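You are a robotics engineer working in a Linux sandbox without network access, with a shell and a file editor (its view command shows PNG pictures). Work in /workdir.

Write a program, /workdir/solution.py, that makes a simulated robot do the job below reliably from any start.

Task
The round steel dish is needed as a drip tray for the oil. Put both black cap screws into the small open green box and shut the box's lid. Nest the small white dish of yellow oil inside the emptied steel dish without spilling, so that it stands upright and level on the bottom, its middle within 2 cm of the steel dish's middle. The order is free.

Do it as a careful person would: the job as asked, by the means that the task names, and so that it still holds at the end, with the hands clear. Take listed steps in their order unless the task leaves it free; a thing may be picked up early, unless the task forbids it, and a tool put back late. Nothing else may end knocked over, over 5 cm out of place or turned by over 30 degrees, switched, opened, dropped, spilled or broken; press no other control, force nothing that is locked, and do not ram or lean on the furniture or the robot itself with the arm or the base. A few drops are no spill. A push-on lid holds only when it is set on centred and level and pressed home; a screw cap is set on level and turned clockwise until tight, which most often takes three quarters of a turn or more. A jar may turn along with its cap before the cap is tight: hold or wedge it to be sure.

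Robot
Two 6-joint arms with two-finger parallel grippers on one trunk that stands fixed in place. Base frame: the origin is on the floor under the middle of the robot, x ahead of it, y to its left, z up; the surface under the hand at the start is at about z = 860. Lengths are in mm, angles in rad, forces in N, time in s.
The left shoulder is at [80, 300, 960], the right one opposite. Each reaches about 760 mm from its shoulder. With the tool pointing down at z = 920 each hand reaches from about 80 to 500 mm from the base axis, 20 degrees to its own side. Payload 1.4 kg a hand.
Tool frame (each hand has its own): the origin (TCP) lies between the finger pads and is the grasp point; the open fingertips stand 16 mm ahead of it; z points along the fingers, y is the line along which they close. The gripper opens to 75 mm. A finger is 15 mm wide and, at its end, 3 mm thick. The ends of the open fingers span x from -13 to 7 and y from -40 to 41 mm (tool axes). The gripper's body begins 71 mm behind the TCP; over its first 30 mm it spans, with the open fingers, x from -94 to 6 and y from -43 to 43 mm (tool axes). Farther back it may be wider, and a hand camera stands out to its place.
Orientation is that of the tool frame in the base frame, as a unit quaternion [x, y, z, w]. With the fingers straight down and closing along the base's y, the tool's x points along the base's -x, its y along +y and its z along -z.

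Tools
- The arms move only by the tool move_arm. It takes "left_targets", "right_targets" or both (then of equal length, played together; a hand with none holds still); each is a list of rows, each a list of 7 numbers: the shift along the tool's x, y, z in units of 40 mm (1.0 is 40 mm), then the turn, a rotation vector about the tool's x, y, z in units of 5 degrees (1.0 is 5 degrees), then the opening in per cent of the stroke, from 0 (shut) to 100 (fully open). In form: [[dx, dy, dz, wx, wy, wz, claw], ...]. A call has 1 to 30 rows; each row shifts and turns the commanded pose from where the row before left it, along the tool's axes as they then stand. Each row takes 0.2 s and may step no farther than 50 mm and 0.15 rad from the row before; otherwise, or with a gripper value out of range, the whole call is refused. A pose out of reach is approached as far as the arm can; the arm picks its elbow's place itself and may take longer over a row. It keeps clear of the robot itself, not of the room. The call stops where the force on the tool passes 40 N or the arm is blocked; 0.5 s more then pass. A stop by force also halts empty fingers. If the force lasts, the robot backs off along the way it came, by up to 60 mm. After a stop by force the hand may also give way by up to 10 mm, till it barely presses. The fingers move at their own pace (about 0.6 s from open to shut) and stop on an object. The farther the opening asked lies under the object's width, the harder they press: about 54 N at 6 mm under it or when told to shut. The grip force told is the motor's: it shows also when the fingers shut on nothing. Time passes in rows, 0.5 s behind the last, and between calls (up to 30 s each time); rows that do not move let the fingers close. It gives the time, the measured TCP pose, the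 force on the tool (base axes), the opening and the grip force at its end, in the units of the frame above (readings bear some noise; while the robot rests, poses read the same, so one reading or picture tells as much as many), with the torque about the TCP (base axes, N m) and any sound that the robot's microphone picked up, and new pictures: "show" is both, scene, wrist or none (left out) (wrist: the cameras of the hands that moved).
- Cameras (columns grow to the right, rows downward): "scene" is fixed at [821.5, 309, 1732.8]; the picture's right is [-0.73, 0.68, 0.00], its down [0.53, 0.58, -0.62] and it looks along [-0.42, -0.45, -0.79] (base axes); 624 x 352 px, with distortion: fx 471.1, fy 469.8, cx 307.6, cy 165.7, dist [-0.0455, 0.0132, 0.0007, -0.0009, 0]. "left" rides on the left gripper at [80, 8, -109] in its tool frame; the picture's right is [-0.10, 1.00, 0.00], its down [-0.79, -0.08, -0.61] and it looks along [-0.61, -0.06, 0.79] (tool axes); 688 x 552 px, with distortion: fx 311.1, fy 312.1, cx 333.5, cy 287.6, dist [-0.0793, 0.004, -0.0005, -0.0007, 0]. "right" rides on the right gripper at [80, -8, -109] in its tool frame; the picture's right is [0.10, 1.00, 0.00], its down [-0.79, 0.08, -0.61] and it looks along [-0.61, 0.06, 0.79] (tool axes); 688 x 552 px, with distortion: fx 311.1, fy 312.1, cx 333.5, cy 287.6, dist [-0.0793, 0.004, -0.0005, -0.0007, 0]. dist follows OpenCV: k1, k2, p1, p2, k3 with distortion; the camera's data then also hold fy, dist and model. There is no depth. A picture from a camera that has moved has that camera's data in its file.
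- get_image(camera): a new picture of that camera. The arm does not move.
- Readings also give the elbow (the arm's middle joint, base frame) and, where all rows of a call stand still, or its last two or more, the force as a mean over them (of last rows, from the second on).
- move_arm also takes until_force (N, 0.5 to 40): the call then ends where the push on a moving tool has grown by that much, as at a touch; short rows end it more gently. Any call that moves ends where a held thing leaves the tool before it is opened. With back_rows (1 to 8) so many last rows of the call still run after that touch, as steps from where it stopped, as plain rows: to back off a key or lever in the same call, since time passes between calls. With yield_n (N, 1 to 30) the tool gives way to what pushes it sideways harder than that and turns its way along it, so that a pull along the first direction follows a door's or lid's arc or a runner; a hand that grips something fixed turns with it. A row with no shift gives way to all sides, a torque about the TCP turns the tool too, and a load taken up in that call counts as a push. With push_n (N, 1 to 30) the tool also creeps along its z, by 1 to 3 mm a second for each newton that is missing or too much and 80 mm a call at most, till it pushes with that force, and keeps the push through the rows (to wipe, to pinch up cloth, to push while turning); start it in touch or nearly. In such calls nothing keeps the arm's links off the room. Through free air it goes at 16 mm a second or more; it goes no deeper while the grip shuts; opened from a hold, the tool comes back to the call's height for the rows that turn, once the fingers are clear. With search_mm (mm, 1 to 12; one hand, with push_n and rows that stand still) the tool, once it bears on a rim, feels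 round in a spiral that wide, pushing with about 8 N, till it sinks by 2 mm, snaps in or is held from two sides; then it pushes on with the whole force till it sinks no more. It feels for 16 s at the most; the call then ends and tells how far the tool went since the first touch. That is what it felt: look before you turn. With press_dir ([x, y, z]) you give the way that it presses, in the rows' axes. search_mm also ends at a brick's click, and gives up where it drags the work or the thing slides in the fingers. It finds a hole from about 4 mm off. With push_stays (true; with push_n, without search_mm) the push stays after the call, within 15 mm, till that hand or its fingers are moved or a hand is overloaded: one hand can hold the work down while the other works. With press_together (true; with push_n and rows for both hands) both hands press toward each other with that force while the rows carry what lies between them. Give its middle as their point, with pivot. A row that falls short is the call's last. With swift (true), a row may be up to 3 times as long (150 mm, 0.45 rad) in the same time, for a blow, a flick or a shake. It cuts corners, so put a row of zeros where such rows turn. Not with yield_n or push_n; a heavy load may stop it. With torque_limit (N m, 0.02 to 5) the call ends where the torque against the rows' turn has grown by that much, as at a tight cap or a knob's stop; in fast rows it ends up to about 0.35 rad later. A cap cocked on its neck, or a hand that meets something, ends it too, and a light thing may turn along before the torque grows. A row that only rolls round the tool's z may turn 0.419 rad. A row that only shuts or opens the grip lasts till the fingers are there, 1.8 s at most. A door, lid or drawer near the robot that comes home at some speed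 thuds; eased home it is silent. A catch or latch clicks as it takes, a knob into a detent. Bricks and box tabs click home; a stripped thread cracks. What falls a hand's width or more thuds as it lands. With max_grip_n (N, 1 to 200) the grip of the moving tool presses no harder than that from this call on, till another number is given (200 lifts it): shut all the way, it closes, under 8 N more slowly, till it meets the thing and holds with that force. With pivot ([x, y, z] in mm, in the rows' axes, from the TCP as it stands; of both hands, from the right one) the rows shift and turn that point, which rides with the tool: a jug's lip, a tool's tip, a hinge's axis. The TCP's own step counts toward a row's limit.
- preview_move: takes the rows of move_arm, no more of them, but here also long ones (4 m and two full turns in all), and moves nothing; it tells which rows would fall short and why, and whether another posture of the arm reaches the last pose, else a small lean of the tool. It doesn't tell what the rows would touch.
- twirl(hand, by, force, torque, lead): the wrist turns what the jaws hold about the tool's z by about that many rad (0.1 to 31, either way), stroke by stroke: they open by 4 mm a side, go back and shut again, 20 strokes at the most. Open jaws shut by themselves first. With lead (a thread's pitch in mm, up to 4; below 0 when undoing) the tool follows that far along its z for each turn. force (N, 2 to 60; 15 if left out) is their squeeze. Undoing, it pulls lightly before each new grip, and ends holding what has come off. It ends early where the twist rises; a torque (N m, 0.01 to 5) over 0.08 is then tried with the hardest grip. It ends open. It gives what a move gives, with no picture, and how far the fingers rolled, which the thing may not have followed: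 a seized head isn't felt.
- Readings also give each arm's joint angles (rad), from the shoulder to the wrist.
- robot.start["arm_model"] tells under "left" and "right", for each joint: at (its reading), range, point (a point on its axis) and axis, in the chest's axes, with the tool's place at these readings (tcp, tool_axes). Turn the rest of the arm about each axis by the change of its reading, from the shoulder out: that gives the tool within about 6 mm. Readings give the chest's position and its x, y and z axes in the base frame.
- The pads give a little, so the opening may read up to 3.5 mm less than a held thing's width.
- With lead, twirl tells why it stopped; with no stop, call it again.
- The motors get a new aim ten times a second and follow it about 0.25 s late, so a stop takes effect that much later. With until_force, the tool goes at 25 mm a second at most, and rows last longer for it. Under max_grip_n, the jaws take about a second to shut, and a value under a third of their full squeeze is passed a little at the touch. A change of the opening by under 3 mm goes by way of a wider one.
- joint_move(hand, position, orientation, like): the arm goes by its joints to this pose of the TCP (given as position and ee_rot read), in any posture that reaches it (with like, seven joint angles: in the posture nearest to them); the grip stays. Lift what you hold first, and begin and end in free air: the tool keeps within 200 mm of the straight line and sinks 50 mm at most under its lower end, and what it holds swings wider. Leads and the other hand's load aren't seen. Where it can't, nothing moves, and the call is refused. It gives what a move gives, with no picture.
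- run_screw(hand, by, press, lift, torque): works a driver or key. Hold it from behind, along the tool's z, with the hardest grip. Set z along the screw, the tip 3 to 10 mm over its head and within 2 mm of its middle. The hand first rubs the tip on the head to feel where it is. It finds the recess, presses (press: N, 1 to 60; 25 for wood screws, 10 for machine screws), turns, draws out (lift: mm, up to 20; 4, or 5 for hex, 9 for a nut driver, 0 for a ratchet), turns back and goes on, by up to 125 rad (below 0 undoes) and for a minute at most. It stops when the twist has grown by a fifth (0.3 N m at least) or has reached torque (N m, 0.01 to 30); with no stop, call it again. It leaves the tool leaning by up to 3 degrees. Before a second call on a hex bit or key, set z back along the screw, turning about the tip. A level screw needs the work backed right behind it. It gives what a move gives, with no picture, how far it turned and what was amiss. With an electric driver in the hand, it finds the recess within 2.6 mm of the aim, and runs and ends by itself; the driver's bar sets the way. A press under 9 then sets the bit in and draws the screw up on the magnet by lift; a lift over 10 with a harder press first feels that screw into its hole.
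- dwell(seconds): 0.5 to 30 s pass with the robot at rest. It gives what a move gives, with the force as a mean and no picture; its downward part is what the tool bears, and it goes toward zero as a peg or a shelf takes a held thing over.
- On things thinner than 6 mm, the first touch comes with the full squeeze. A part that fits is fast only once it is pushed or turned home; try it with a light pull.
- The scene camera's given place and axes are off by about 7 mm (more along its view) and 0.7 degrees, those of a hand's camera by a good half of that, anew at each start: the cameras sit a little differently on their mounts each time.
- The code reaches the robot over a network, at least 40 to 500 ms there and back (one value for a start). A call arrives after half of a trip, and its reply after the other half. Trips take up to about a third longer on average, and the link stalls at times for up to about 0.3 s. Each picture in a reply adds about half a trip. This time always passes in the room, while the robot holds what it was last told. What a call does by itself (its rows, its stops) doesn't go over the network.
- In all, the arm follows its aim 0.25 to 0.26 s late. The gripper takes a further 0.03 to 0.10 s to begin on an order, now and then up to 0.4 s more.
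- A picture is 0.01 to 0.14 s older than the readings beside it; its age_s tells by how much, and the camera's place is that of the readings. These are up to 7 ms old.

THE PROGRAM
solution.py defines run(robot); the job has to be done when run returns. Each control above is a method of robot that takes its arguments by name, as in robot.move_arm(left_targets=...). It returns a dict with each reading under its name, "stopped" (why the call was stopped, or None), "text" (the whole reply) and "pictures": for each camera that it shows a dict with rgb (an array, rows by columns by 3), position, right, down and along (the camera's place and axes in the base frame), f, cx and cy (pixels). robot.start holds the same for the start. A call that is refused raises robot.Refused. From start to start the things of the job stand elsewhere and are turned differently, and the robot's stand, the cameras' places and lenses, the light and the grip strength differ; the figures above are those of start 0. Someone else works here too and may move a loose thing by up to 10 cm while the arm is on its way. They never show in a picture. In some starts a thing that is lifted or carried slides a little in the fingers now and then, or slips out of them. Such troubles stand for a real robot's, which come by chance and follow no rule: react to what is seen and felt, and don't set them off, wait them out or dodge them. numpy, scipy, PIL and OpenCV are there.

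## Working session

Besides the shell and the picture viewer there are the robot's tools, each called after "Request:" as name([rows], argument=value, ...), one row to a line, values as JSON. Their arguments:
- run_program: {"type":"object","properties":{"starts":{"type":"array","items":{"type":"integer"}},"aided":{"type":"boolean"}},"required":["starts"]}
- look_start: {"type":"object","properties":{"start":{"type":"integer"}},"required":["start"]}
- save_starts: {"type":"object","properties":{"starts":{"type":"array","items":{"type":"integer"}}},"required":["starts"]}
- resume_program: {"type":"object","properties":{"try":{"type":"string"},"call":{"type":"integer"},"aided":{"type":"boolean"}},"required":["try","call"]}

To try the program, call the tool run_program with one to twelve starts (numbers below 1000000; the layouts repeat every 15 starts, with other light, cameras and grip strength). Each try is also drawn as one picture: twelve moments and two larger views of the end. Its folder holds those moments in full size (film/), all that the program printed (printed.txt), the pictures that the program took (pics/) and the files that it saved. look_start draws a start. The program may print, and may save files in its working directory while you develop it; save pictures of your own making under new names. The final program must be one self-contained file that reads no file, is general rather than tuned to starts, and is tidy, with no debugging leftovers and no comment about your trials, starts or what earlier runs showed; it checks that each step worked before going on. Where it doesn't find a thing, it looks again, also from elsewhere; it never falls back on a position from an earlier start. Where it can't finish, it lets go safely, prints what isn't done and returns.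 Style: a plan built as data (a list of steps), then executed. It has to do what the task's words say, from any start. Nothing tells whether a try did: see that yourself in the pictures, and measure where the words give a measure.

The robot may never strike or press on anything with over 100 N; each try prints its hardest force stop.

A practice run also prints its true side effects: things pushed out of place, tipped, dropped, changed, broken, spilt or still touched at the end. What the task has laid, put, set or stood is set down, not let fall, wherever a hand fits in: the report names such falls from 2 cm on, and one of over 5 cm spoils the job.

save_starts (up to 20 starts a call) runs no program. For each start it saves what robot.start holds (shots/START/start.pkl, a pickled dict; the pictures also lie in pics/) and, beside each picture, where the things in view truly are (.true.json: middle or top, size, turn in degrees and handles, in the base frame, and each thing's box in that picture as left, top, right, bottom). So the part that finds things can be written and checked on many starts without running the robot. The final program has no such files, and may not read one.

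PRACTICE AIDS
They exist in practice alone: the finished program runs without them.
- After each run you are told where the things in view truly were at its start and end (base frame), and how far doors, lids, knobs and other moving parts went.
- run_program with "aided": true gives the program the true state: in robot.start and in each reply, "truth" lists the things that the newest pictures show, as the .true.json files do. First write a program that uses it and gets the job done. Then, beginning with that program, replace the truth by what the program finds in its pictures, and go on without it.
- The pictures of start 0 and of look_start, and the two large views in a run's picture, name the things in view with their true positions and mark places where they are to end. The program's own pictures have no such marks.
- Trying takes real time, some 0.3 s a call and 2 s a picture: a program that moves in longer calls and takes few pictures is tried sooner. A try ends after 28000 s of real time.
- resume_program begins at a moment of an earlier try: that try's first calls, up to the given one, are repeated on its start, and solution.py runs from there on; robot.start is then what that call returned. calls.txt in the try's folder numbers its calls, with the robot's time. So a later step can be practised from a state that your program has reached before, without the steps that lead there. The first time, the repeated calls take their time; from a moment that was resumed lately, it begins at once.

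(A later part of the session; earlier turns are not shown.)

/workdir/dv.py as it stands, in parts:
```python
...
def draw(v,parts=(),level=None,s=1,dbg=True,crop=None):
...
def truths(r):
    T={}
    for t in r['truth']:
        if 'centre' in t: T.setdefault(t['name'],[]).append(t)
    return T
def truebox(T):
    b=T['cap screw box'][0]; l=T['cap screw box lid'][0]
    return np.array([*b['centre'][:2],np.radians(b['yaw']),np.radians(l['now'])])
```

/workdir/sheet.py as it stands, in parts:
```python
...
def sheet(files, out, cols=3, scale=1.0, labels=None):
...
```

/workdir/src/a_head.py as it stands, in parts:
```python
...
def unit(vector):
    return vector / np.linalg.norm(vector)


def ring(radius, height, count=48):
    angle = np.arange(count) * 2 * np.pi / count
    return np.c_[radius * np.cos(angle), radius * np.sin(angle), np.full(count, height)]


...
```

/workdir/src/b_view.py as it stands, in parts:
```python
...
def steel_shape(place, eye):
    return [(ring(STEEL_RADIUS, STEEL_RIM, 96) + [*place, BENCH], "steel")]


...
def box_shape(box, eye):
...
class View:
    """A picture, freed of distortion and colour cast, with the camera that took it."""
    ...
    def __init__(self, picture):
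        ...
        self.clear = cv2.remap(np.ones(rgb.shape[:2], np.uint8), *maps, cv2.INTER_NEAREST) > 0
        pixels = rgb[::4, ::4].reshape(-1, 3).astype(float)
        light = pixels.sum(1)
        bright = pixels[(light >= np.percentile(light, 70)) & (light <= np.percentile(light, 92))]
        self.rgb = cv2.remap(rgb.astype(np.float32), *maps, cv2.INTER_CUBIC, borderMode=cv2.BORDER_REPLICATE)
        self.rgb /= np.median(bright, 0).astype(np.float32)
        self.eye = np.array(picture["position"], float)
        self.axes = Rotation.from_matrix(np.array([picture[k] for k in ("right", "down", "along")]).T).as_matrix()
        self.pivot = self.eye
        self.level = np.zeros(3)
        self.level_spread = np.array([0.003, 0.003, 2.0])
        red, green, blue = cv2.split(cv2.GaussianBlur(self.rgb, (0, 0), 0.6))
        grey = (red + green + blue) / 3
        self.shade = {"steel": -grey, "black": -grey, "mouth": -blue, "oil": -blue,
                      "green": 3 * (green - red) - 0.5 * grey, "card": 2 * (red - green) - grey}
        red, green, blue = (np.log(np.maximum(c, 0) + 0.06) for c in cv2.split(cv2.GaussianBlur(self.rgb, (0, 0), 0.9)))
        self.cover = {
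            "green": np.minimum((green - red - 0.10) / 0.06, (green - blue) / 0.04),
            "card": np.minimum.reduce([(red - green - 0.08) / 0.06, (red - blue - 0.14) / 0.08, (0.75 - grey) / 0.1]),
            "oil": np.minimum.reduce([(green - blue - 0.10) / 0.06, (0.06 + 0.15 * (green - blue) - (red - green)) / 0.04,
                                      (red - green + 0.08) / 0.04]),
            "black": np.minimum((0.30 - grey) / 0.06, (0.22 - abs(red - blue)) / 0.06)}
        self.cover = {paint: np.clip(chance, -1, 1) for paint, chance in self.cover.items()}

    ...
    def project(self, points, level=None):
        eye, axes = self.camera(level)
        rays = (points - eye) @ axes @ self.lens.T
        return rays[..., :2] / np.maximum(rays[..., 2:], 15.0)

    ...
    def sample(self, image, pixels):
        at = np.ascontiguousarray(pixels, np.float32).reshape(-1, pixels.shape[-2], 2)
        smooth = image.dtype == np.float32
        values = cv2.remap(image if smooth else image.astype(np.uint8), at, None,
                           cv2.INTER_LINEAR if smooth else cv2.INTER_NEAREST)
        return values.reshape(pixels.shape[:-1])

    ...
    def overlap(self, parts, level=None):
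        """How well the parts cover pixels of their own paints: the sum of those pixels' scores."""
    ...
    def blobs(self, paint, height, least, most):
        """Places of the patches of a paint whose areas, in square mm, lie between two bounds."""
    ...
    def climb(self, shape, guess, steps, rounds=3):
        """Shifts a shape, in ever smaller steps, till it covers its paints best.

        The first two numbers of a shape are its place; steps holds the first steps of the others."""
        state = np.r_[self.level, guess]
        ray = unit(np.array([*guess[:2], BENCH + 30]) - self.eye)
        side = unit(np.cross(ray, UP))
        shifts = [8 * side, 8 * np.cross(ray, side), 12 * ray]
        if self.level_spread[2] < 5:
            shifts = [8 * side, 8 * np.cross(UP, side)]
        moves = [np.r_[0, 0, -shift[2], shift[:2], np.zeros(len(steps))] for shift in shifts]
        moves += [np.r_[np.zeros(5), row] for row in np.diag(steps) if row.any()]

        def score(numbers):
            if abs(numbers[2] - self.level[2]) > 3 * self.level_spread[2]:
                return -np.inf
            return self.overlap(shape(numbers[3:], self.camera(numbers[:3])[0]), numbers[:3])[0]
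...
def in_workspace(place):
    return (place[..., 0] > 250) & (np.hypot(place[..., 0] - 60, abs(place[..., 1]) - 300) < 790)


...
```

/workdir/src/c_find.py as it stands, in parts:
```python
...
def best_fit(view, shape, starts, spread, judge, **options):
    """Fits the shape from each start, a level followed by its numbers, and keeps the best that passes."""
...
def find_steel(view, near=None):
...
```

```bash
cd /workdir; cat src/c_find.py; cat dv.py; cat devlib.py; cat t5.py; cat t4.py; cat sheet.py
```

```text
# ---------------------------------------------------------------- finding the things
# Each finder gives the thing's numbers and sets the view's level by it, or gives None.

def best_fit(view, shape, starts, spread, judge, **options):
    """Fits the shape from each start, a level followed by its numbers, and keeps the best that passes."""
    results = []
    for start in starts:
        numbers, level, match, count = view.fit(shape, start[3:], spread, level=start[:3], **options)
        if np.all(abs(level - view.level) < 4 * view.level_spread):
            results.append((judge(numbers, level, match, count), numbers, level, match, view.__dict__.get('debug')))
    results = [result for result in results if result[0] > 0]
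    if not results:
        return None
    view.merit, numbers, view.level, view.match, view.debug = max(results, key=lambda result: result[0])
    return numbers


def find_steel(view, near=None):
    light = np.log(np.maximum(cv2.GaussianBlur(-view.shade["steel"], (0, 0), 0.8), 0) + 0.1)
    dy, dx = np.gradient(light)
    size = np.hypot(dx, dy) + 1e-6
    close = view.level_spread[2] >= 5
    kernel = np.ones((7, 7) if close else (3, 3), np.uint8)
    maps = np.array([cv2.dilate(np.minimum(size / 0.04, 1) * (dx * np.cos(a) + dy * np.sin(a) > 0.9 * size), kernel)
                     for a in np.arange(16) * np.pi / 8])
    maps = (maps - maps.mean(0)) * view.clear
    span = np.arange(-800, 801, 4.0)
    grid = np.stack(np.meshgrid(span + 600, span, [BENCH]), -1).reshape(-1, 3)
    grid = grid[in_workspace(grid)]
    if near is not None:
        grid = grid[np.linalg.norm(grid[:, :2] - near[:2], axis=1) < 140]
    side = unit(np.cross(view.axes[:, 2], UP))[:2]
    changes = [[*(lean * side), rise] for lean in (-0.05, 0, 0.05) for rise in (-8, 0, 8)] if close else [[0, 0, 0]]
    starts = []
    for level in view.level + np.array(changes):
        spots = view.project(grid[:, None] + ring(STEEL_RADIUS, STEEL_RIM, 32), level)
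        along = np.roll(spots, -1, 1) - np.roll(spots, 1, 1)
        sector = np.round(np.arctan2(along[..., 0], -along[..., 1]) * 8 / np.pi).astype(int) % 16
        column, row = np.moveaxis(np.clip(spots + 0.5, 0, np.array(light.shape[::-1]) - 1).astype(int), -1, 0)
        score = maps[sector, row, column].mean(1)
        for _ in range(1 if close else 4):
            place = grid[np.argmax(score)]
            starts.append((score.max(), np.r_[level, place[:2]]))
            score[np.linalg.norm(grid - place, axis=1) < 40] = -1
    starts = [start for _, start in sorted(starts, key=lambda item: -item[0])[:4]]

    def judge(place, level, match, count):
        floor = view.project(ring(45, STEEL_FLOOR, 24) + [*place, BENCH], level)
        bright = np.percentile(view.sample(-view.shade["steel"], floor), 75) > 0.35
        return match * count * (match > 0.6 and count > 35 and bright)

    return best_fit(view, steel_shape, starts, [30, 30], judge, reaches=(8, 6, 4, 3, 2, 2) if close else (3, 2, 2))


def find_bowl(view, near=None):
    seeds = [seed for seed in view.blobs("oil", OIL_LEVEL, 150, 9000)
             if near is None or np.linalg.norm(seed - near[:2]) < 170]
    starts = [view.climb(bowl_shape, seed, [])[1] for seed in seeds[:4]]

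    def judge(place, level, match, count):
        paint, area = view.overlap(bowl_shape(place, view.camera(level)[0]), level)
        return (match + paint / max(area, 1)) * (match > 0.45 and count > 25 and paint > -0.4 * area)

    return best_fit(view, bowl_shape, starts, [30, 30], judge, reaches=(6, 4, 3, 2, 2))


def find_box(view, near=None, angles=(2.1,)):
    """The box's place, its turn and its lid's angle; the lid is sought near each of the angles."""
    seeds = []
    for seed in view.blobs("green", BOX_HEIGHT / 2, 250, 14000):
        if (near is None or np.linalg.norm(seed - near[:2]) < 190) and all(np.linalg.norm(seed - s) > 70 for s in seeds):
            seeds.append(seed)

    def judge(box, level, match, count):
        paint, area = view.overlap(box_shape(box, view.camera(level)[0]), level)
        return match * paint * (match > 0.5 and count > 25 and paint > 0.45 * area and -0.2 < box[3] < 2.8)

    def search(yaws):
        rough = [view.climb(box_shape, [*seed, yaw, angle], [0.2, 0], 2)
                 for seed in seeds[:3] for yaw in yaws for angle in angles]
        rough.sort(key=lambda item: -item[0])
        starts = []
        for _, state in rough[:4]:
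            view.level, level = state[:3], view.level
            starts.append(view.climb(box_shape, state[3:], [0.15, 0.3], 4)[1])
            view.level = level
        return best_fit(view, box_shape, starts, [30, 30, 0.3, 0.4], judge, reaches=(6, 4, 3, 2, 2))

    level = view.level
    box = search([near[2]]) if near is not None else None
    if box is None or view.match < 0.75:
        view.level = level
        box = search(np.arange(12) * np.pi / 6)
    return box

import glob,pickle,json,sys
for f in sorted(glob.glob('/workdir/src/[a-y]*.py')): exec(compile(open(f).read(),f,'exec'),globals())
from sheet import sheet
np.set_printoptions(suppress=True,precision=2,linewidth=200)
def draw(v,parts=(),level=None,s=1,dbg=True,crop=None):
    im=np.clip(np.maximum(v.rgb[...,::-1],0)**0.8*210,0,255).astype(np.uint8)
    im[~v.clear]//=2
    im=cv2.resize(im,None,fx=s,fy=s,interpolation=cv2.INTER_CUBIC)
    us=[]
    for P,paint in parts:
        u=(v.project(P,level)+.5)*s-.5; us.append(u)
        cv2.polylines(im,[np.round(cv2.convexHull(np.clip(u,-5000,5000).astype(np.float32))*16).astype(np.int32)],True,(255,0,255),1,cv2.LINE_AA,4)
    if dbg and hasattr(v,'debug'):
        here,n,r,t=v.debug[:4]
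        for u,ri,ti in zip(here+n*r[:,None],r,t):
            if ti>.3: cv2.circle(im,tuple(np.round((u+.5)*s-.5).astype(int).tolist()),1,(0,255,0) if abs(ri)<1.2 else (0,0,255),-1)
    if crop and us:
        u=np.vstack(us); c=(u.min(0)+u.max(0))/2; h=int(max(u.max(0)-u.min(0))*1.15+10)
        h=min(h,3000)
        im=cv2.resize(cv2.getRectSubPix(im,(h,h),(float(c[0]),float(c[1]))),(crop,crop),interpolation=cv2.INTER_AREA)
    return im
def toolpose(r,side): return np.array(r[side+'_position']),Rotation.from_quat(r[side+'_ee_rot']).as_matrix()
def calib(r,side):
    v=View(r['pictures'][side]); p,R=toolpose(r,side); w=r[side+'_grip_width']
    v.eye=v.pivot=R.T@(v.eye-p); v.axes=R.T@v.axes; v.level_spread=np.array([1e-5,1e-5,1e-5]); v.clear[417:]=False
    x,l,m,n=v.fit(lambda x,eye:[((P-eye)@turn(x[3:6]).T+eye+x[:3],'black') for P in finger_parts(w)],np.zeros(6),[4,4,4,.004,.004,.004],(20,14,10,8,5,3,2))
    T=turn(x[3:6]).T
    return v.eye-T@x[:3],T@v.axes,m
def wview(r,side,mount):
    v=View(r['pictures'][side]); p,R=toolpose(r,side); w=r[side+'_grip_width']
    v.eye=p+R@mount[0]; v.axes=R@mount[1]; v.pivot=p; v.level_spread=np.array([.07,.07,10.])
    v.hide([P@R.T+p for P in finger_parts(w)+[block((-94,10),(-w/2-25,w/2+25),(-62,-90)),block((-94,10),(-50,50),(-65,-100))]])
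    return v
def truths(r):
    T={}
    for t in r['truth']:
        if 'centre' in t: T.setdefault(t['name'],[]).append(t)
    return T
def truebox(T):
    b=T['cap screw box'][0]; l=T['cap screw box lid'][0]
    return np.array([*b['centre'][:2],np.radians(b['yaw']),np.radians(l['now'])])
import numpy as np, pickle, os
from scipy.spatial.transform import Rotation as Rot
def rotv(v): return Rot.from_rotvec(v).as_matrix()
def tool(az,tilt,roll=0):
    az,tilt,roll=np.radians([az,tilt,roll])
    return rotv([0,0,az])@rotv([0,-tilt,0])@np.diag([-1.,1,-1])@rotv([0,0,roll])
LOG=[]
class Arm:
    def __init__(s,robot,side):
        s.robot=robot; s.side=side; s.last=robot.start
        s.p,s.R=s.meas(); s.claw=100
        s.base=np.array([60,300 if side=='left' else -300.])
    def meas(s):
        return np.array(s.last[s.side+'_position']),Rot.from_quat(s.last[s.side+'_ee_rot']).as_matrix()
    def az(s,p): return np.degrees(np.arctan2(p[1]-s.base[1],p[0]-s.base[0]))
    def go(s,p,R=None,claw=None,step=25,astep=.1,tag=None,**kw):
        p=np.array(p,float); R=s.R if R is None else R
        if claw is not None: s.claw=claw
        w=Rot.from_matrix(s.R.T@R).as_rotvec()
        n=int(max(1,np.ceil(np.linalg.norm(p-s.p)/step),np.ceil(np.linalg.norm(w)/astep)))
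        rows=[];Rk=s.R
        for k in range(n):
            rows.append([*(Rk.T@(p-s.p)/n/40),*(np.degrees(w)/n/5),s.claw]); Rk=Rk@rotv(w/n)
        rows=[[float(x) for x in r] for r in rows]
        while len(rows)>30:
            s.robot.move_arm(**{s.side+'_targets':rows[:30]}); rows=rows[30:]
        s.last=s.robot.move_arm(**{s.side+'_targets':rows},**kw)
        s.p,s.R=p,R
        pm,Rm=s.meas()
        print(tag,s.side,'t',s.last['time_s'],'cmd',p.round(1),'err',(pm-p).round(1),np.degrees(Rot.from_matrix(Rm@R.T).as_rotvec()).round(1),'F',s.last[s.side+'_ft_force'],'w',s.last[s.side+'_grip_width'],s.last['stopped'])
        LOG.append((tag,s.side,p,R,s.last))
        return s.last
def save(name='log.pkl'): pickle.dump(LOG,open(name,'wb'))
def ik(side,p,R):
    """returns elbow bend, q5, sideways bend, roll"""
    b=np.array([60,300 if side=='left' else -300,960.])
    W=p-166*R[:,2]-44.4*R[:,0]-b
    e=np.array([W[0],W[1],0])/np.hypot(W[0],W[1]); n=np.array([-e[1],e[0],0])
    u=R[:,2]-n*(R[:,2]@n); u/=np.linalg.norm(u)
    J=W-74.1*u-20*e; r,h=J@e,J[2]; d=np.hypot(r,h)
    c=(d*d-264**2-252.2**2)/(2*264*252.2)
    if c>1: return -1,0,0,0
    bend=np.arccos(c); fore=np.arctan2(h,r)-np.arctan2(264*np.sin(bend),252.2+264*c)
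    q5=fore-np.arctan2(u[2],u@e)-0.235
    a=np.cross(u,n)
    return bend,q5,np.arcsin(R[:,2]@n),np.arctan2(R[:,1]@a,-R[:,0]@a)
def ok(side,p,R,m=0.45):
    b,q5,s,r=ik(side,np.array(p,float),R)
    return b>m and abs(q5)<1.45 and abs(s)<1.4 and abs(r)<1.95
def mintilt(side,ps,az,roll=0,lo=10):
    for t in range(lo,85):
        if all(ok(side,p,tool(az,t,roll)) for p in ps): return t
def d(a): return np.array([np.cos(np.radians(a)),np.sin(np.radians(a)),0])
def truth(r):
    T={}
    for t in r['truth']:
        if 'centre' in t: T.setdefault(t['name'],[]).append(t)
    return T
from dv import *
import time
for i in range(20):
    s=pickle.load(open(f'shots/{i}/start.pkl','rb')); T=truths({'truth':json.load(open(f'shots/{i}/pics/000_scene.true.json'))['things']})
    out=[]
    for f,x0 in((find_steel,T['steel parts dish'][0]['centre'][:2]),(find_bowl,T['dish of linseed oil'][0]['centre'][:2]),(find_box,truebox(T))):
        v=View(s['pictures']['scene']); t=time.time(); x=f(v)
        if x is None: out.append('NONE'); continue
        e=x-x0; e[2:]=(np.degrees(e[2:])+180)%360-180
        out.append(f'{e.round(0)} {v.match:.2f} {time.time()-t:.1f}s')
    print(i,*out,sep=' | ')
from dv import *
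ims=[];lab=[];D=[]
for st in (1,2,3,4,5,6,7,8,9,12):
    L=pickle.load(open(f'runs/004_start{st}/log.pkl','rb')); s=L[0][4]; T=truths(s)
    M={sd:calib(s,sd) for sd in('left','right')}
    for tag,side,_,_,r in L[1:]:
        if side not in r.get('pictures',{}): continue
        if tag=='up':
            m2=calib(r,side); print(st,side,'mount',M[side][0],m2[0]-M[side][0],round(m2[2],2)); continue
        v=wview(r,side,M[side]); T.update(truths(r)); k=tag.split()[0]
        if k=='box': x0=truebox(T); shape=box_shape; sp=[15,15,.1,.1]
        if k=='dish': x0=np.array(T['steel parts dish'][0]['centre'][:2]); shape=steel_shape; sp=[15,15]
        if k=='oil': x0=np.array(T['dish of linseed oil'][0]['centre'][:2]); shape=bowl_shape; sp=[15,15]
        x,l,m,n=v.fit(shape,x0,sp,(25,20,15,10,8,6,4,3,2,2))
        e=x0-x; e[2:]=np.degrees(e[2:])
        print('  ',tag,side,'lean',np.degrees(l[:2]),'dz',l[2].round(1),'dxy',e,round(m,2),n)
        D.append((st,tag,side,r,M[side],x,l,dict(T)))
        ims.append(draw(v,shape(x,v.camera(l)[0]),l,2,crop=300)); lab.append(f'{st} {tag}')
pickle.dump(D,open('fits.pkl','wb'))
for k in('box','dish','oil'): sheet([i for i,l in zip(ims,lab) if k in l][:24],f'pics/{k}.png',6,1,[l for l in lab if k in l])
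import sys, cv2, numpy as np
def sheet(files, out, cols=3, scale=1.0, labels=None):
    ims=[cv2.imread(f) if isinstance(f,str) else f for f in files]
    ims=[cv2.resize(i,None,fx=scale,fy=scale,interpolation=cv2.INTER_AREA if scale<1 else cv2.INTER_CUBIC) for i in ims]
    h=max(i.shape[0] for i in ims); w=max(i.shape[1] for i in ims)
    rows=(len(ims)+cols-1)//cols
    S=np.zeros((rows*h,cols*w,3),np.uint8)
    for k,i in enumerate(ims):
        i=i.copy()
        if labels: cv2.putText(i,str(labels[k]),(5,18),0,0.6,(0,0,255),2)
        S[k//cols*h:k//cols*h+i.shape[0],k%cols*w:k%cols*w+i.shape[1]]=i
    cv2.imwrite(out,S)
def zoom(f,x0,y0,x1,y1,s,gamma=1.0,grid=20):
    im=cv2.imread(f) if isinstance(f,str) else f
    im=(255*(im/255.)**gamma).astype(np.uint8)
    z=cv2.resize(im[y0:y1,x0:x1],None,fx=s,fy=s,interpolation=cv2.INTER_CUBIC)
    if grid:
        for x in range(-(-x0//grid)*grid,x1,grid):
            X=int((x-x0+.5)*s); cv2.line(z,(X,0),(X,8),(0,0,255)); cv2.putText(z,str(x),(X-12,20),0,.4,(0,0,255))
            for y in range(-(-y0//grid)*grid,y1,grid): cv2.circle(z,(X,int((y-y0+.5)*s)),1,(0,0,255),-1)
        for y in range(-(-y0//grid)*grid,y1,grid):
            Y=int((y-y0+.5)*s); cv2.putText(z,str(y),(0,Y+4),0,.4,(0,0,255))
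    return z
```

View /workdir/start0/pics/000_scene.png

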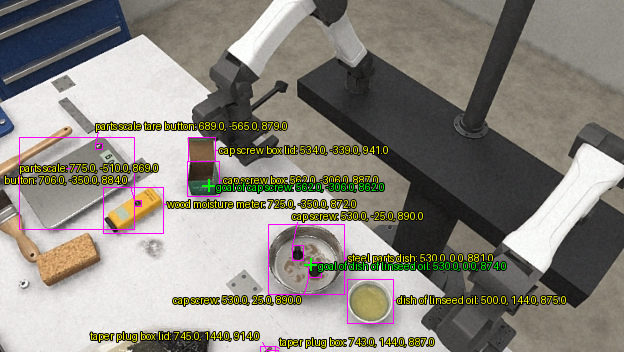

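```bash
cd /workdir; cat solution.py; python - <<'E'
import json
t=json.load(open('shots/0/pics/000_scene.true.json'))
for k in t:
    if k!='things': print(k,t[k])
for x in t['things']: print(x)
E
ls runs runs/004_start1 runs/004_start1/pics | head -70
```

```text
import sys,os
sys.path.insert(0,'/workdir')
from devlib import *
def run(robot):
    T=truth(robot.start)
    LOG.append(('start','right',None,None,robot.start))
    R=Arm(robot,'right'); L=Arm(robot,'left')
    c=lambda n,i=0: np.array(T[n][i]['centre'])
    box=c('cap screw box'); dish=c('steel parts dish'); oil=c('dish of linseed oil')
    def at(p,z): return np.array([p[0],p[1],z])
    def look(A,p,tag,roll=0,lo=10,claw=None,show='wrist'):
        a=A.az(p); t=mintilt(A.side,[p],a,roll,lo)
        if roll*getattr(A,'roll',0)<0: A.go(A.p,tool(a,t+15,0),step=45,astep=.14)
        A.roll=roll
        A.go(p,tool(a,t,roll),claw=claw,tag=f'{tag} {t}',show=show,step=45,astep=.14)
    R.go(R.p+[0,0,120],tool(0,15),tag='up',show='wrist')
    look(R,at(box-60*d(R.az(box)),1005),'box')
    look(R,at(box,1000),'box',claw=16,show='both')
    look(R,at(dish-60*d(R.az(dish)),1000),'dish',claw=100)
    look(R,at(c('cap screw',0),965),'dish',claw=60)
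    look(R,at(c('cap screw',1),940),'dish',claw=60)
    look(R,at(dish-60*d(R.az(dish)),1000),'x',claw=100,show='none')
    R.go([380,-300,1000],tool(0,15),step=45)
    L.go(L.p+[0,0,120],tool(0,15),tag='up',show='wrist')
    near=oil-42*d(L.az(oil))
    look(L,at(near,960),'oil',90,20)
    look(L,at(near,925),'oil',90,20,claw=40)
    look(L,at(dish-42*d(L.az(dish)),960),'dish',90,20,claw=3)
    look(L,at(dish-42*d(L.az(dish)),960),'dish',-90,20,claw=3)
    look(L,at(near,960),'x',-90,20,claw=40,show='none')
    look(L,at(near,925),'oil',-90,20,claw=40)
    save()
time_s 0.0
{'name': 'cap screw', 'centre': [530.0, 25.0, 890.0], 'size': [24.0, 24.0, 32.0], 'yaw': -90.0, 'tilt': 0, 'foot_top_z': [874.0, 906.0], 'box': [308, 262, 321, 277]}
{'name': 'cap screw box', 'top': [562.0, -306.0, 862.0], 'size': [51.0, 50.0], 'yaw': -41.0}
{'name': 'cap screw', 'centre': [530.0, -25.0, 890.0], 'size': [24.0, 24.0, 32.0], 'yaw': -90.0, 'tilt': 0, 'foot_top_z': [874.0, 906.0], 'box': [292, 245, 303, 260]}
{'name': 'cap screw box lid', 'centre': [534.0, -339.0, 941.0], 'handles': [[525.0, -348.0, 963.0]], 'moves': 'turns', 'axis': [0.75, -0.66, 0.0], 'pivot': [544.0, -327.0, 915.0], 'now': 120.0, 'shut_open': [0.0, 150.0], 'box': [188, 137, 215, 161]}
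{'name': 'dish of linseed oil', 'centre': [500.0, 144.0, 875.0], 'size': [85.0, 83.0, 30.0], 'yaw': -85.0, 'tilt': 0, 'foot_top_z': [860.0, 890.0], 'box': [347, 279, 393, 323]}
{'name': 'parts dish', 'top': [530.0, 0.0, 874.0], 'size': [94.0, 94.0], 'yaw': -90.0}
{'name': 'cap screw box', 'centre': [562.0, -306.0, 887.0], 'size': [57.0, 56.0, 54.0], 'yaw': -41.0, 'tilt': 0, 'foot_top_z': [860.0, 914.0], 'box': [187, 161, 219, 196]}
{'name': 'button', 'centre': [706.0, -350.0, 884.0], 'handles': [[706.0, -350.0, 885.0]], 'moves': 'slides', 'axis': [0.0, 0.0, -1.0], 'now': -0.0, 'shut_open': [0.0, 2.0], 'box': [134, 200, 141, 206]}
{'name': 'lock washer box lid', 'centre': [703.0, 249.0, 903.0], 'handles': [[680.0, 253.0, 903.0]], 'moves': 'turns', 'axis': [0.17, 0.98, 0.0], 'pivot': [731.0, 244.0, 903.0], 'now': -0.0, 'shut_open': [0.0, 150.0]}
{'name': 'lock washer box', 'centre': [705.0, 249.0, 881.0], 'size': [46.0, 52.0, 42.0], 'yaw': -100.0, 'tilt': 0, 'foot_top_z': [860.0, 902.0]}
{'name': 'wood moisture meter', 'centre': [725.0, -350.0, 872.0], 'size': [48.0, 130.0, 24.0], 'yaw': -90.0, 'tilt': 0, 'foot_top_z': [860.0, 884.0], 'box': [103, 187, 163, 233]}
{'name': 'steel parts dish', 'centre': [530.0, 0.0, 881.0], 'size': [150.0, 146.0, 42.0], 'yaw': -90.0, 'tilt': 0, 'foot_top_z': [860.0, 902.0], 'box': [268, 224, 344, 294]}
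{'name': 'taper plug box', 'centre': [743.0, 144.0, 887.0], 'size': [112.0, 93.0, 55.0], 'yaw': -91.0, 'tilt': 0, 'foot_top_z': [860.0, 915.0], 'box': [260, 346, 275, 356]}
{'name': 'taper plug box lid', 'centre': [745.0, 144.0, 914.0], 'handles': [[789.0, 143.0, 914.0]], 'moves': 'turns', 'axis': [-0.01, -1.0, 0.0], 'pivot': [696.0, 145.0, 914.0], 'now': -0.0, 'shut_open': [0.0, 150.0], 'box': [266, 350, 278, 356]}
{'name': 'parts scale tare button', 'centre': [689.0, -565.0, 879.0], 'handles': [[689.0, -565.0, 881.0]], 'moves': 'slides', 'axis': [0.0, 0.0, -1.0], 'now': -0.0, 'shut_open': [0.0, 2.0], 'box': [95, 143, 102, 149]}
{'name': 'parts scale', 'centre': [775.0, -510.0, 869.0], 'size': [170.0, 220.0, 18.0], 'yaw': -90.0, 'tilt': 0, 'foot_top_z': [860.0, 878.0], 'box': [19, 137, 134, 229]}
runs:
002_start0
003_start13
004_start1
004_start12
004_start2
004_start3
004_start4
004_start5
004_start6
004_start7
004_start8
004_start9

runs/004_start1:
calls.txt
film
film.png
log.pkl
pics
printed.txt
solution.py

runs/004_start1/pics:
000_left.json
000_left.png
000_right.json
000_right.png
000_scene.json
000_scene.png
001_right.json
001_right.png
002_right.json
002_right.png
003_right.json
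003_right.png
003_scene.json
003_scene.png
004_right.json
004_right.png
005_right.json
005_right.png
006_right.json
006_right.png
010_left.json
010_left.png
012_left.json
012_left.png
013_left.json
013_left.png
015_left.json
015_left.png
018_left.json
018_left.png
021_left.json
021_left.png
```

```bash
cd /workdir; cat > t6.py <<'E'
from dv import *
ims=[]
for i in range(20):
    s=pickle.load(open(f'shots/{i}/start.pkl','rb')); T=truths({'truth':json.load(open(f'shots/{i}/pics/000_scene.true.json'))['things']})
    v=View(s['pictures']['scene']); x0=np.array(T['steel parts dish'][0]['centre'][:2])
    x,l,m,n=v.fit(steel_shape,x0,[30,30],(12,10,8,6,4,3,2,2))
    floor = v.project(ring(45, STEEL_FLOOR, 24) + [*x, BENCH], l)
    print(i,x-x0,round(m,2),n,np.percentile(v.sample(-v.shade["steel"], floor), 75).round(2))
    ims.append(draw(v,steel_shape(x,None),l,4,crop=250))
sheet(ims,'pics/a.png',5,1,list(range(20)))
E
python t6.py
```

```text
0 [ 1.54 -9.7 ] 0.9 92 0.73
1 [-2.08 11.51] 0.65 97 1.07
2 [ 7.47 18.46] 0.56 63 0.78
3 [-4.2 -7.4] 0.85 94 0.59
4 [ 4.04 -2.71] 0.49 63 0.96
5 [ 4.41 -1.99] 0.6 72 1.17
6 [17.86 -2.  ] 0.73 86 0.68
7 [-5.42 -7.52] 0.59 74 0.61
8 [-7.04 -2.84] 0.66 86 0.76
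9 [ -8.91 -15.46] 0.55 85 1.27
10 [-11.64  -8.93] 0.7 89 0.88
11 [ -5.6  -13.09] 0.66 89 0.99
12 [-4.96  1.09] 0.76 74 0.69
13 [ 3.88 12.57] 0.86 92 0.76
14 [-2.64  2.6 ] 0.47 74 1.11
15 [ 8.28 -5.47] 0.49 62 0.87
16 [-4.53 -0.52] 0.74 94 1.03
17 [-12.47   5.99] 0.68 87 0.79
18 [-14.63   7.33] 0.7 87 0.75
19 [6.25 3.29] 0.62 87 1.09
```

View /workdir/pics/a.png

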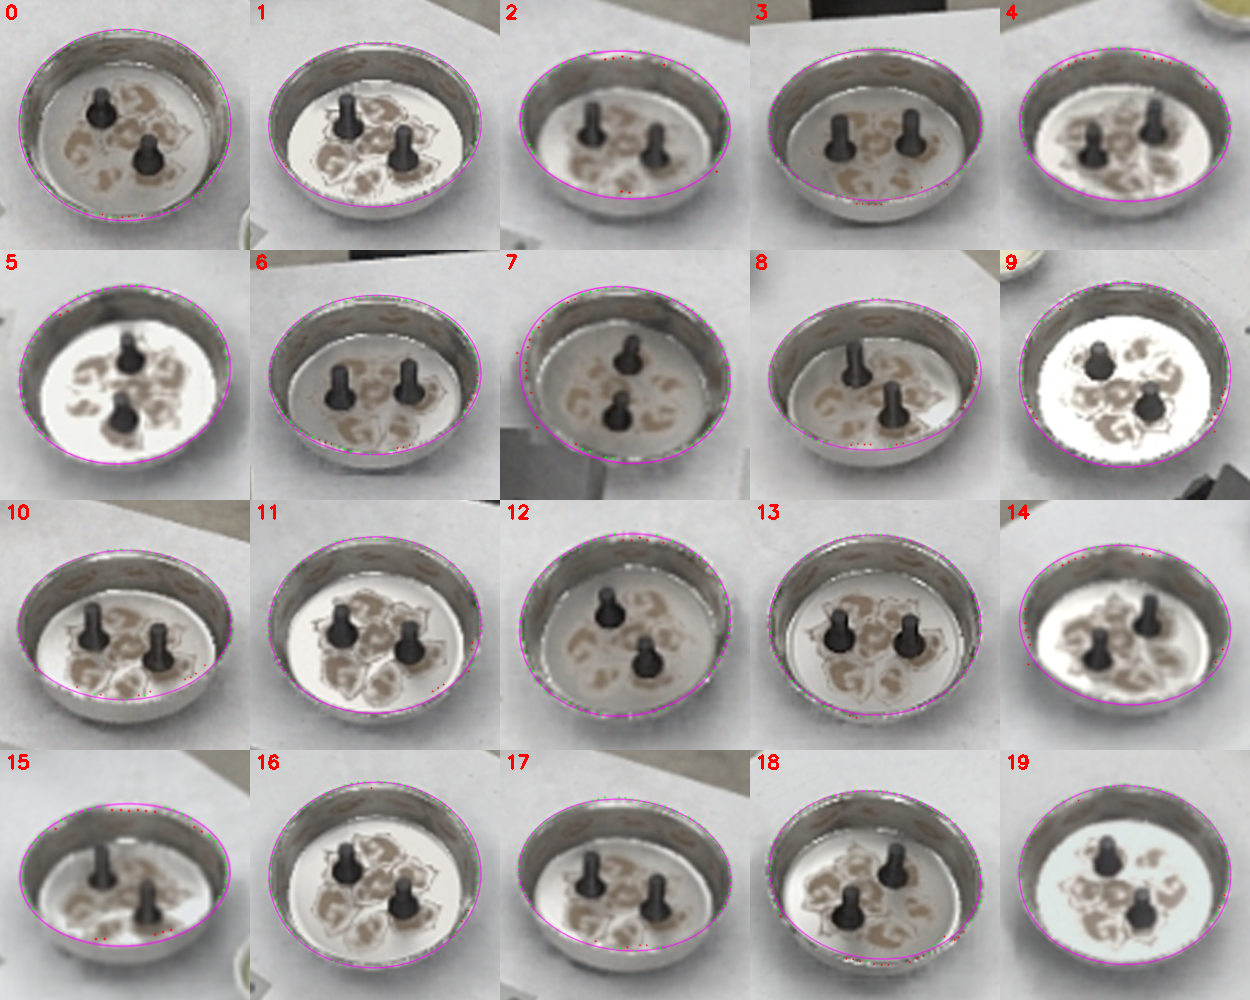

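```bash
cd /workdir; python - <<'E'
import re
s=open('src/b_view.py').read()
s=s.replace('''            "black": np.minimum((0.30''','''            "rust": np.minimum.reduce([(red - blue - 0.10) / 0.06, (0.55 - red + blue) / 0.1, (red - green - 0.04) / 0.03,
                                       (grey - 0.25) / 0.1]),
            "black": np.minimum((0.30''')
open('src/b_view.py','w').write(s)
E
cat > t6.py <<'E'
from dv import *
ims=[]
for i in range(12):
    s=pickle.load(open(f'shots/{i}/start.pkl','rb'))
    v=View(s['pictures']['scene'])
    im=draw(v); im[v.cover['rust']>0]=(0,0,255)
    ims.append(im[30:-30,30:-30])
sheet(ims,'pics/a.png',3,.75,list(range(20)))
E
python t6.py
```

```text
(no output)
```

View /workdir/pics/a.png

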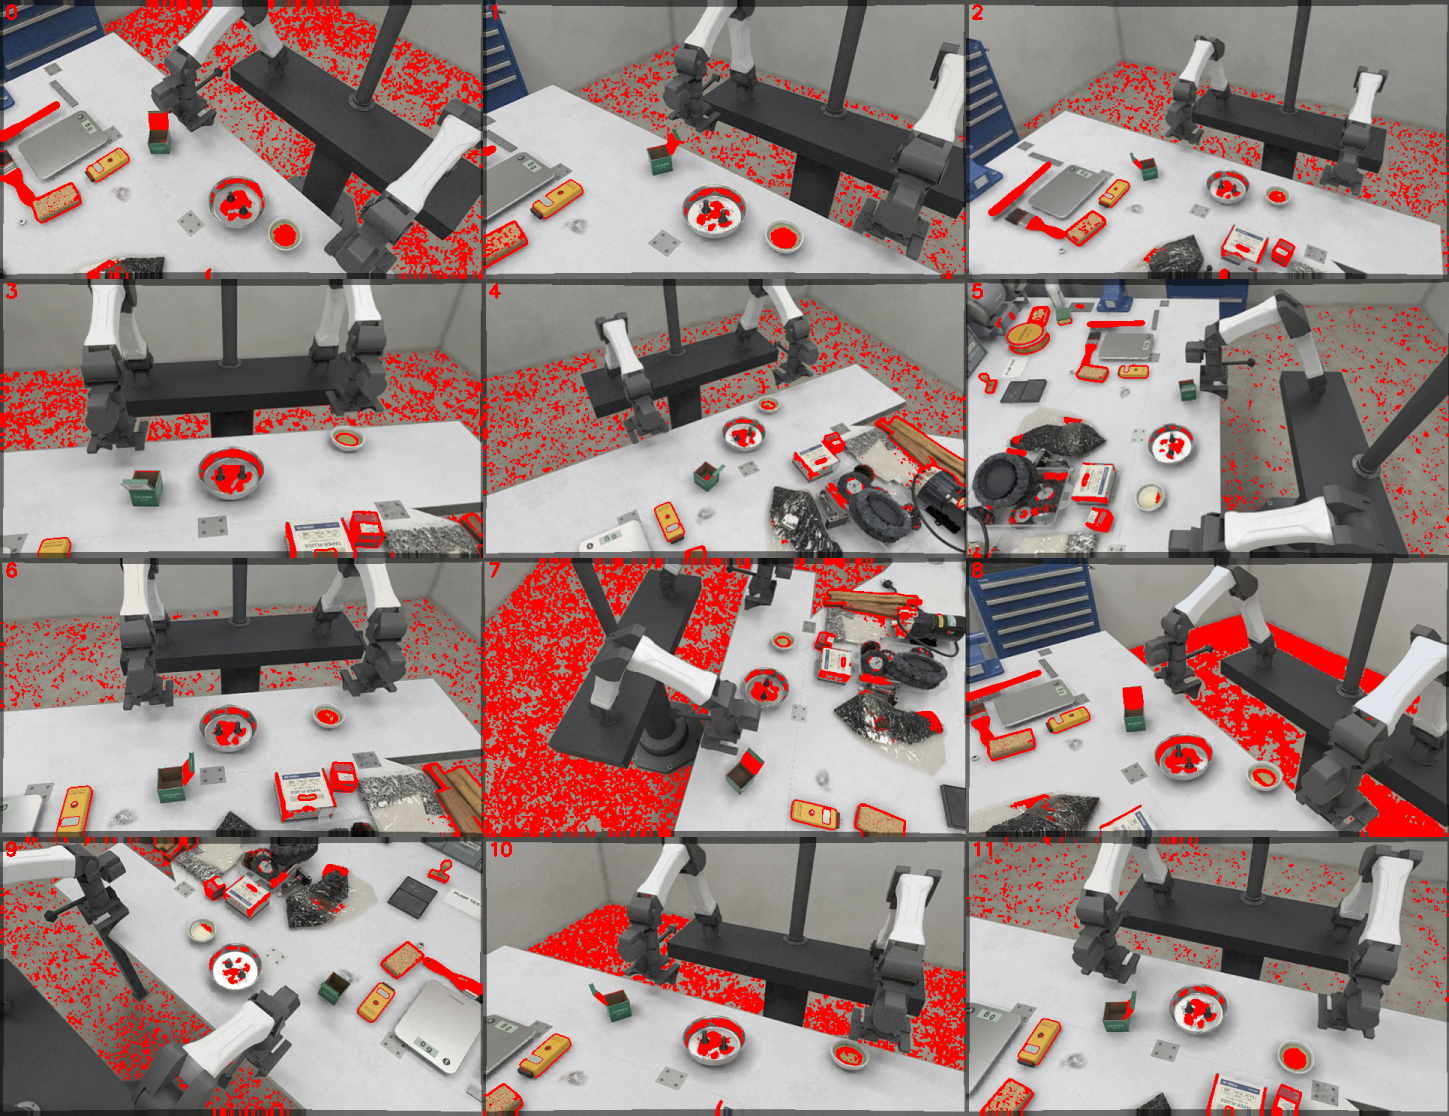

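```bash
cd /workdir; python - <<'E'
s=open('src/c_find.py').read()
a=s.index('def find_steel'); b=s.index('def find_bowl')
s=s[:a]+'''def find_steel(view, near=None):
    """The steel dish shows as a dark arc of wall between the bright bench and its own rusty floor."""
    light = np.log(np.maximum(cv2.GaussianBlur(-view.shade["steel"], (0, 0), 1.0), 0) + 0.1)
    rust = cv2.GaussianBlur((view.cover["rust"] > 0).astype(np.float32), (0, 0), 1.5)
    around = ring(1, 0, 32)

    def likeness(places, level):
        feet = np.c_[places, np.full(len(places), BENCH)][:, None]
        away = feet - view.eye
        far = (around * away).sum(-1) > -0.1 * np.linalg.norm(away[..., :2], axis=-1)
        spots = [view.project(feet + ring(radius, height, 32), level) for radius, height in
                 ((84, STEEL_RIM), (70, 27), (50, STEEL_FLOOR), (34, STEEL_FLOOR), (16, STEEL_FLOOR))]
        bench, wall, floor = (view.sample(light, spot) for spot in spots[:3])
        far &= (view.sample(view.clear, spots[0]) > 0) & (view.sample(view.clear, spots[1]) > 0)
        arc = np.clip((bench - wall) / 0.4, -0.5, 1) + 0.5 * np.clip((floor - wall) / 0.25, -1, 1) - (wall < -1.3)
        stains = view.sample(rust, np.concatenate(spots[3:], 1)).mean(1)
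        return (arc * far).sum(1) / (far.sum(1) + 3) / 1.3 * np.clip(stains / 0.12, 0.3, 1)

    span = np.arange(-800, 801, 5.0)
    grid = np.stack(np.meshgrid(span + 600, span), -1).reshape(-1, 2)
    grid = grid[in_workspace(grid)][:32000]
    if near is not None:
        grid = grid[np.linalg.norm(grid - near[:2], axis=1) < 170]
    side = unit(np.cross(view.axes[:, 2], UP))[:2]
    changes = [[*(lean * side), rise] for lean in (-0.05, 0, 0.05) for rise in (-8, 0, 8)] if view.close else [[0, 0, 0]]
    starts = []
    for level in view.level + np.array(changes) if len(grid) else []:
        score = likeness(grid, level)
        starts.append((score.max(), np.r_[level, grid[np.argmax(score)]]))
    starts = [start for score, start in sorted(starts, key=lambda item: -item[0])[:3] if score > 0.4]

    def judge(place, level, match, count):
        like = likeness(place[None], level)[0]
        view.like = like
        return like * match * (like > 0.4 and match > (0.55 if view.close else 0.3) and count > 30)

    return best_fit(view, steel_shape, starts, [30, 30], judge, reaches=(12, 8, 6, 4, 3, 2, 2) if view.close else (3, 2, 2))


'''+s[b:]
open('src/c_find.py','w').write(s)
s=open('src/b_view.py').read()
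s=s.replace("        self.pivot = self.eye\n","        self.pivot, self.close = self.eye, False\n").replace("if self.level_spread[2] < 5:","if not self.close:")
open('src/b_view.py','w').write(s)
s=open('dv.py').read()
s=s.replace("v.level_spread=np.array([.07,.07,10.])","v.level_spread=np.array([.07,.07,10.]); v.close=True")
open('dv.py','w').write(s)
s=open('t5.py').read()
s=s.replace("{v.match:.2f}","{v.match:.2f} {getattr(v,\"like\",0):.2f}")
open('t5.py','w').write(s)
E
python t5.py
```

```text
0 | [  2. -10.] 0.87 0.96 0.6s | [  3. -10.] 0.93 0.00 0.1s | [ 2. -9. -1. -5.] 1.00 0.00 0.3s
1 | [-2. 12.] 0.66 0.97 0.6s | [ 1. 11.] 0.94 0.00 0.1s | [-6. 15. -2. -0.] 0.98 0.00 0.5s
2 | [ 8. 19.] 0.56 0.97 0.5s | [ 7. 18.] 0.83 0.00 0.1s | NONE
3 | [-4. -7.] 0.84 0.98 0.5s | [-9. -1.] 0.79 0.00 0.1s | [ -3. -10.   0.   2.] 0.97 0.00 0.3s
4 | [-3.  1.] 0.41 0.98 0.4s | [ 2. -0.] 0.68 0.00 0.1s | [ 3. -3. -1.  1.] 0.94 0.00 0.3s
5 | [ 5. -2.] 0.58 0.98 0.4s | [ 8. -5.] 0.66 0.00 0.1s | [ 6. -4. -1.  1.] 1.00 0.00 0.3s
6 | [18. -2.] 0.70 0.98 0.6s | [25. -6.] 0.90 0.00 0.1s | [15. -3. -1.  1.] 0.98 0.00 0.5s
7 | [-5. -8.] 0.58 0.89 0.4s | [-6. -9.] 0.65 0.00 0.1s | [ 0. -1.  1. -1.] 1.00 0.00 0.6s
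8 | [-5.  5.] 0.42 0.93 0.5s | [-9. -9.] 0.76 0.00 0.1s | [-4. -0.  2. 27.] 0.95 0.00 0.3s
9 | [ -9. -16.] 0.55 0.98 0.4s | [ -9. -18.] 0.53 0.00 0.1s | [-11. -14.  -1.   1.] 0.97 0.00 0.2s
10 | [-12.  -9.] 0.71 0.96 0.4s | [-12.  -3.] 0.94 0.00 0.1s | [-11. -14.   0.   3.] 0.97 0.00 0.3s
11 | [ -6. -13.] 0.65 0.98 0.4s | [ -0. -11.] 0.96 0.00 0.1s | [ -6. -16.  -1.   3.] 1.00 0.00 0.4s
12 | [-5.  1.] 0.78 0.96 0.3s | [-5.  4.] 0.95 0.00 0.1s | [-6. -0.  1.  1.] 1.00 0.00 0.2s
13 | [ 4. 13.] 0.86 0.98 0.4s | [ 6. 16.] 0.97 0.00 0.1s | [ 4. 11. -1.  1.] 0.96 0.00 0.2s
14 | [-4.  2.] 0.45 0.96 0.4s | [-6.  3.] 0.66 0.00 0.1s | [-5.  8.  1. -3.] 1.00 0.00 0.6s
15 | [ 9. -6.] 0.50 0.95 0.3s | [ 9. -8.] 0.85 0.00 0.0s | [ 3. -9.  2. 23.] 0.90 0.00 0.2s
16 | [-5. -1.] 0.74 0.98 0.4s | [-4. -2.] 0.94 0.00 0.1s | [-5.  0. -1. -0.] 0.99 0.00 0.5s
17 | [-13.   6.] 0.68 0.97 0.5s | [-14.   8.] 0.99 0.00 0.1s | [-8.  5.  0.  2.] 0.99 0.00 0.5s
18 | [-15.   8.] 0.69 0.95 0.4s | [-20.  16.] 0.92 0.00 0.1s | [-11.   0.   0.   3.] 0.98 0.00 0.3s
19 | [6. 3.] 0.62 0.98 0.3s | [7. 5.] 0.90 0.00 0.1s | [ 7.  3. -0. -1.] 1.00 0.00 0.5s
```

```bash
cd /workdir; cat > t6.py <<'E'
from dv import *
ims=[]
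for i in (2,8,15):
    s=pickle.load(open(f'shots/{i}/start.pkl','rb')); T=truths({'truth':json.load(open(f'shots/{i}/pics/000_scene.true.json'))['things']})
    v=View(s['pictures']['scene']); x0=truebox(T)
    print(v.blobs("green", BOX_HEIGHT / 2, 50, 14000), x0)
    sc,st=v.climb(box_shape,x0,[.1,.1])
    x,l,m,n=v.fit(box_shape,st[3:],[30,30,.3,.4],(6,4,3,2,2))
    print(x,m,n,v.overlap(box_shape(x,v.eye)))
    ims.append(draw(v,box_shape(x,v.eye),l,6,crop=300))
    v.rgb[v.cover['green']>0]=(0,1,0);v.rgb[v.cover['card']>0]=(1,0,0)
    ims.append(draw(v,box_shape(x,v.eye),l,6,crop=300))
sheet(ims,'pics/a.png',6,1)
E
python t6.py
```

```text
[array([ 650.04, -310.91]), array([ 597.46, -423.93])] [ 624.   -350.      0.8     2.09]
[ 630.7  -330.25    0.81    2.11] 0.9365079365079365 63 (np.float32(350.41977), 804)
[array([ 617.32, -243.39])] [ 610.   -268.     -0.47    2.09]
[ 606.15 -268.19   -0.43    2.54] 0.9069767441860465 86 (np.float32(1138.71), 1671)
[array([ 581.51, -293.73])] [ 562.   -306.     -0.72    2.09]
[ 565.05 -314.65   -0.69    2.44] 0.8311888526223523 71 (np.float32(524.0702), 969)
```

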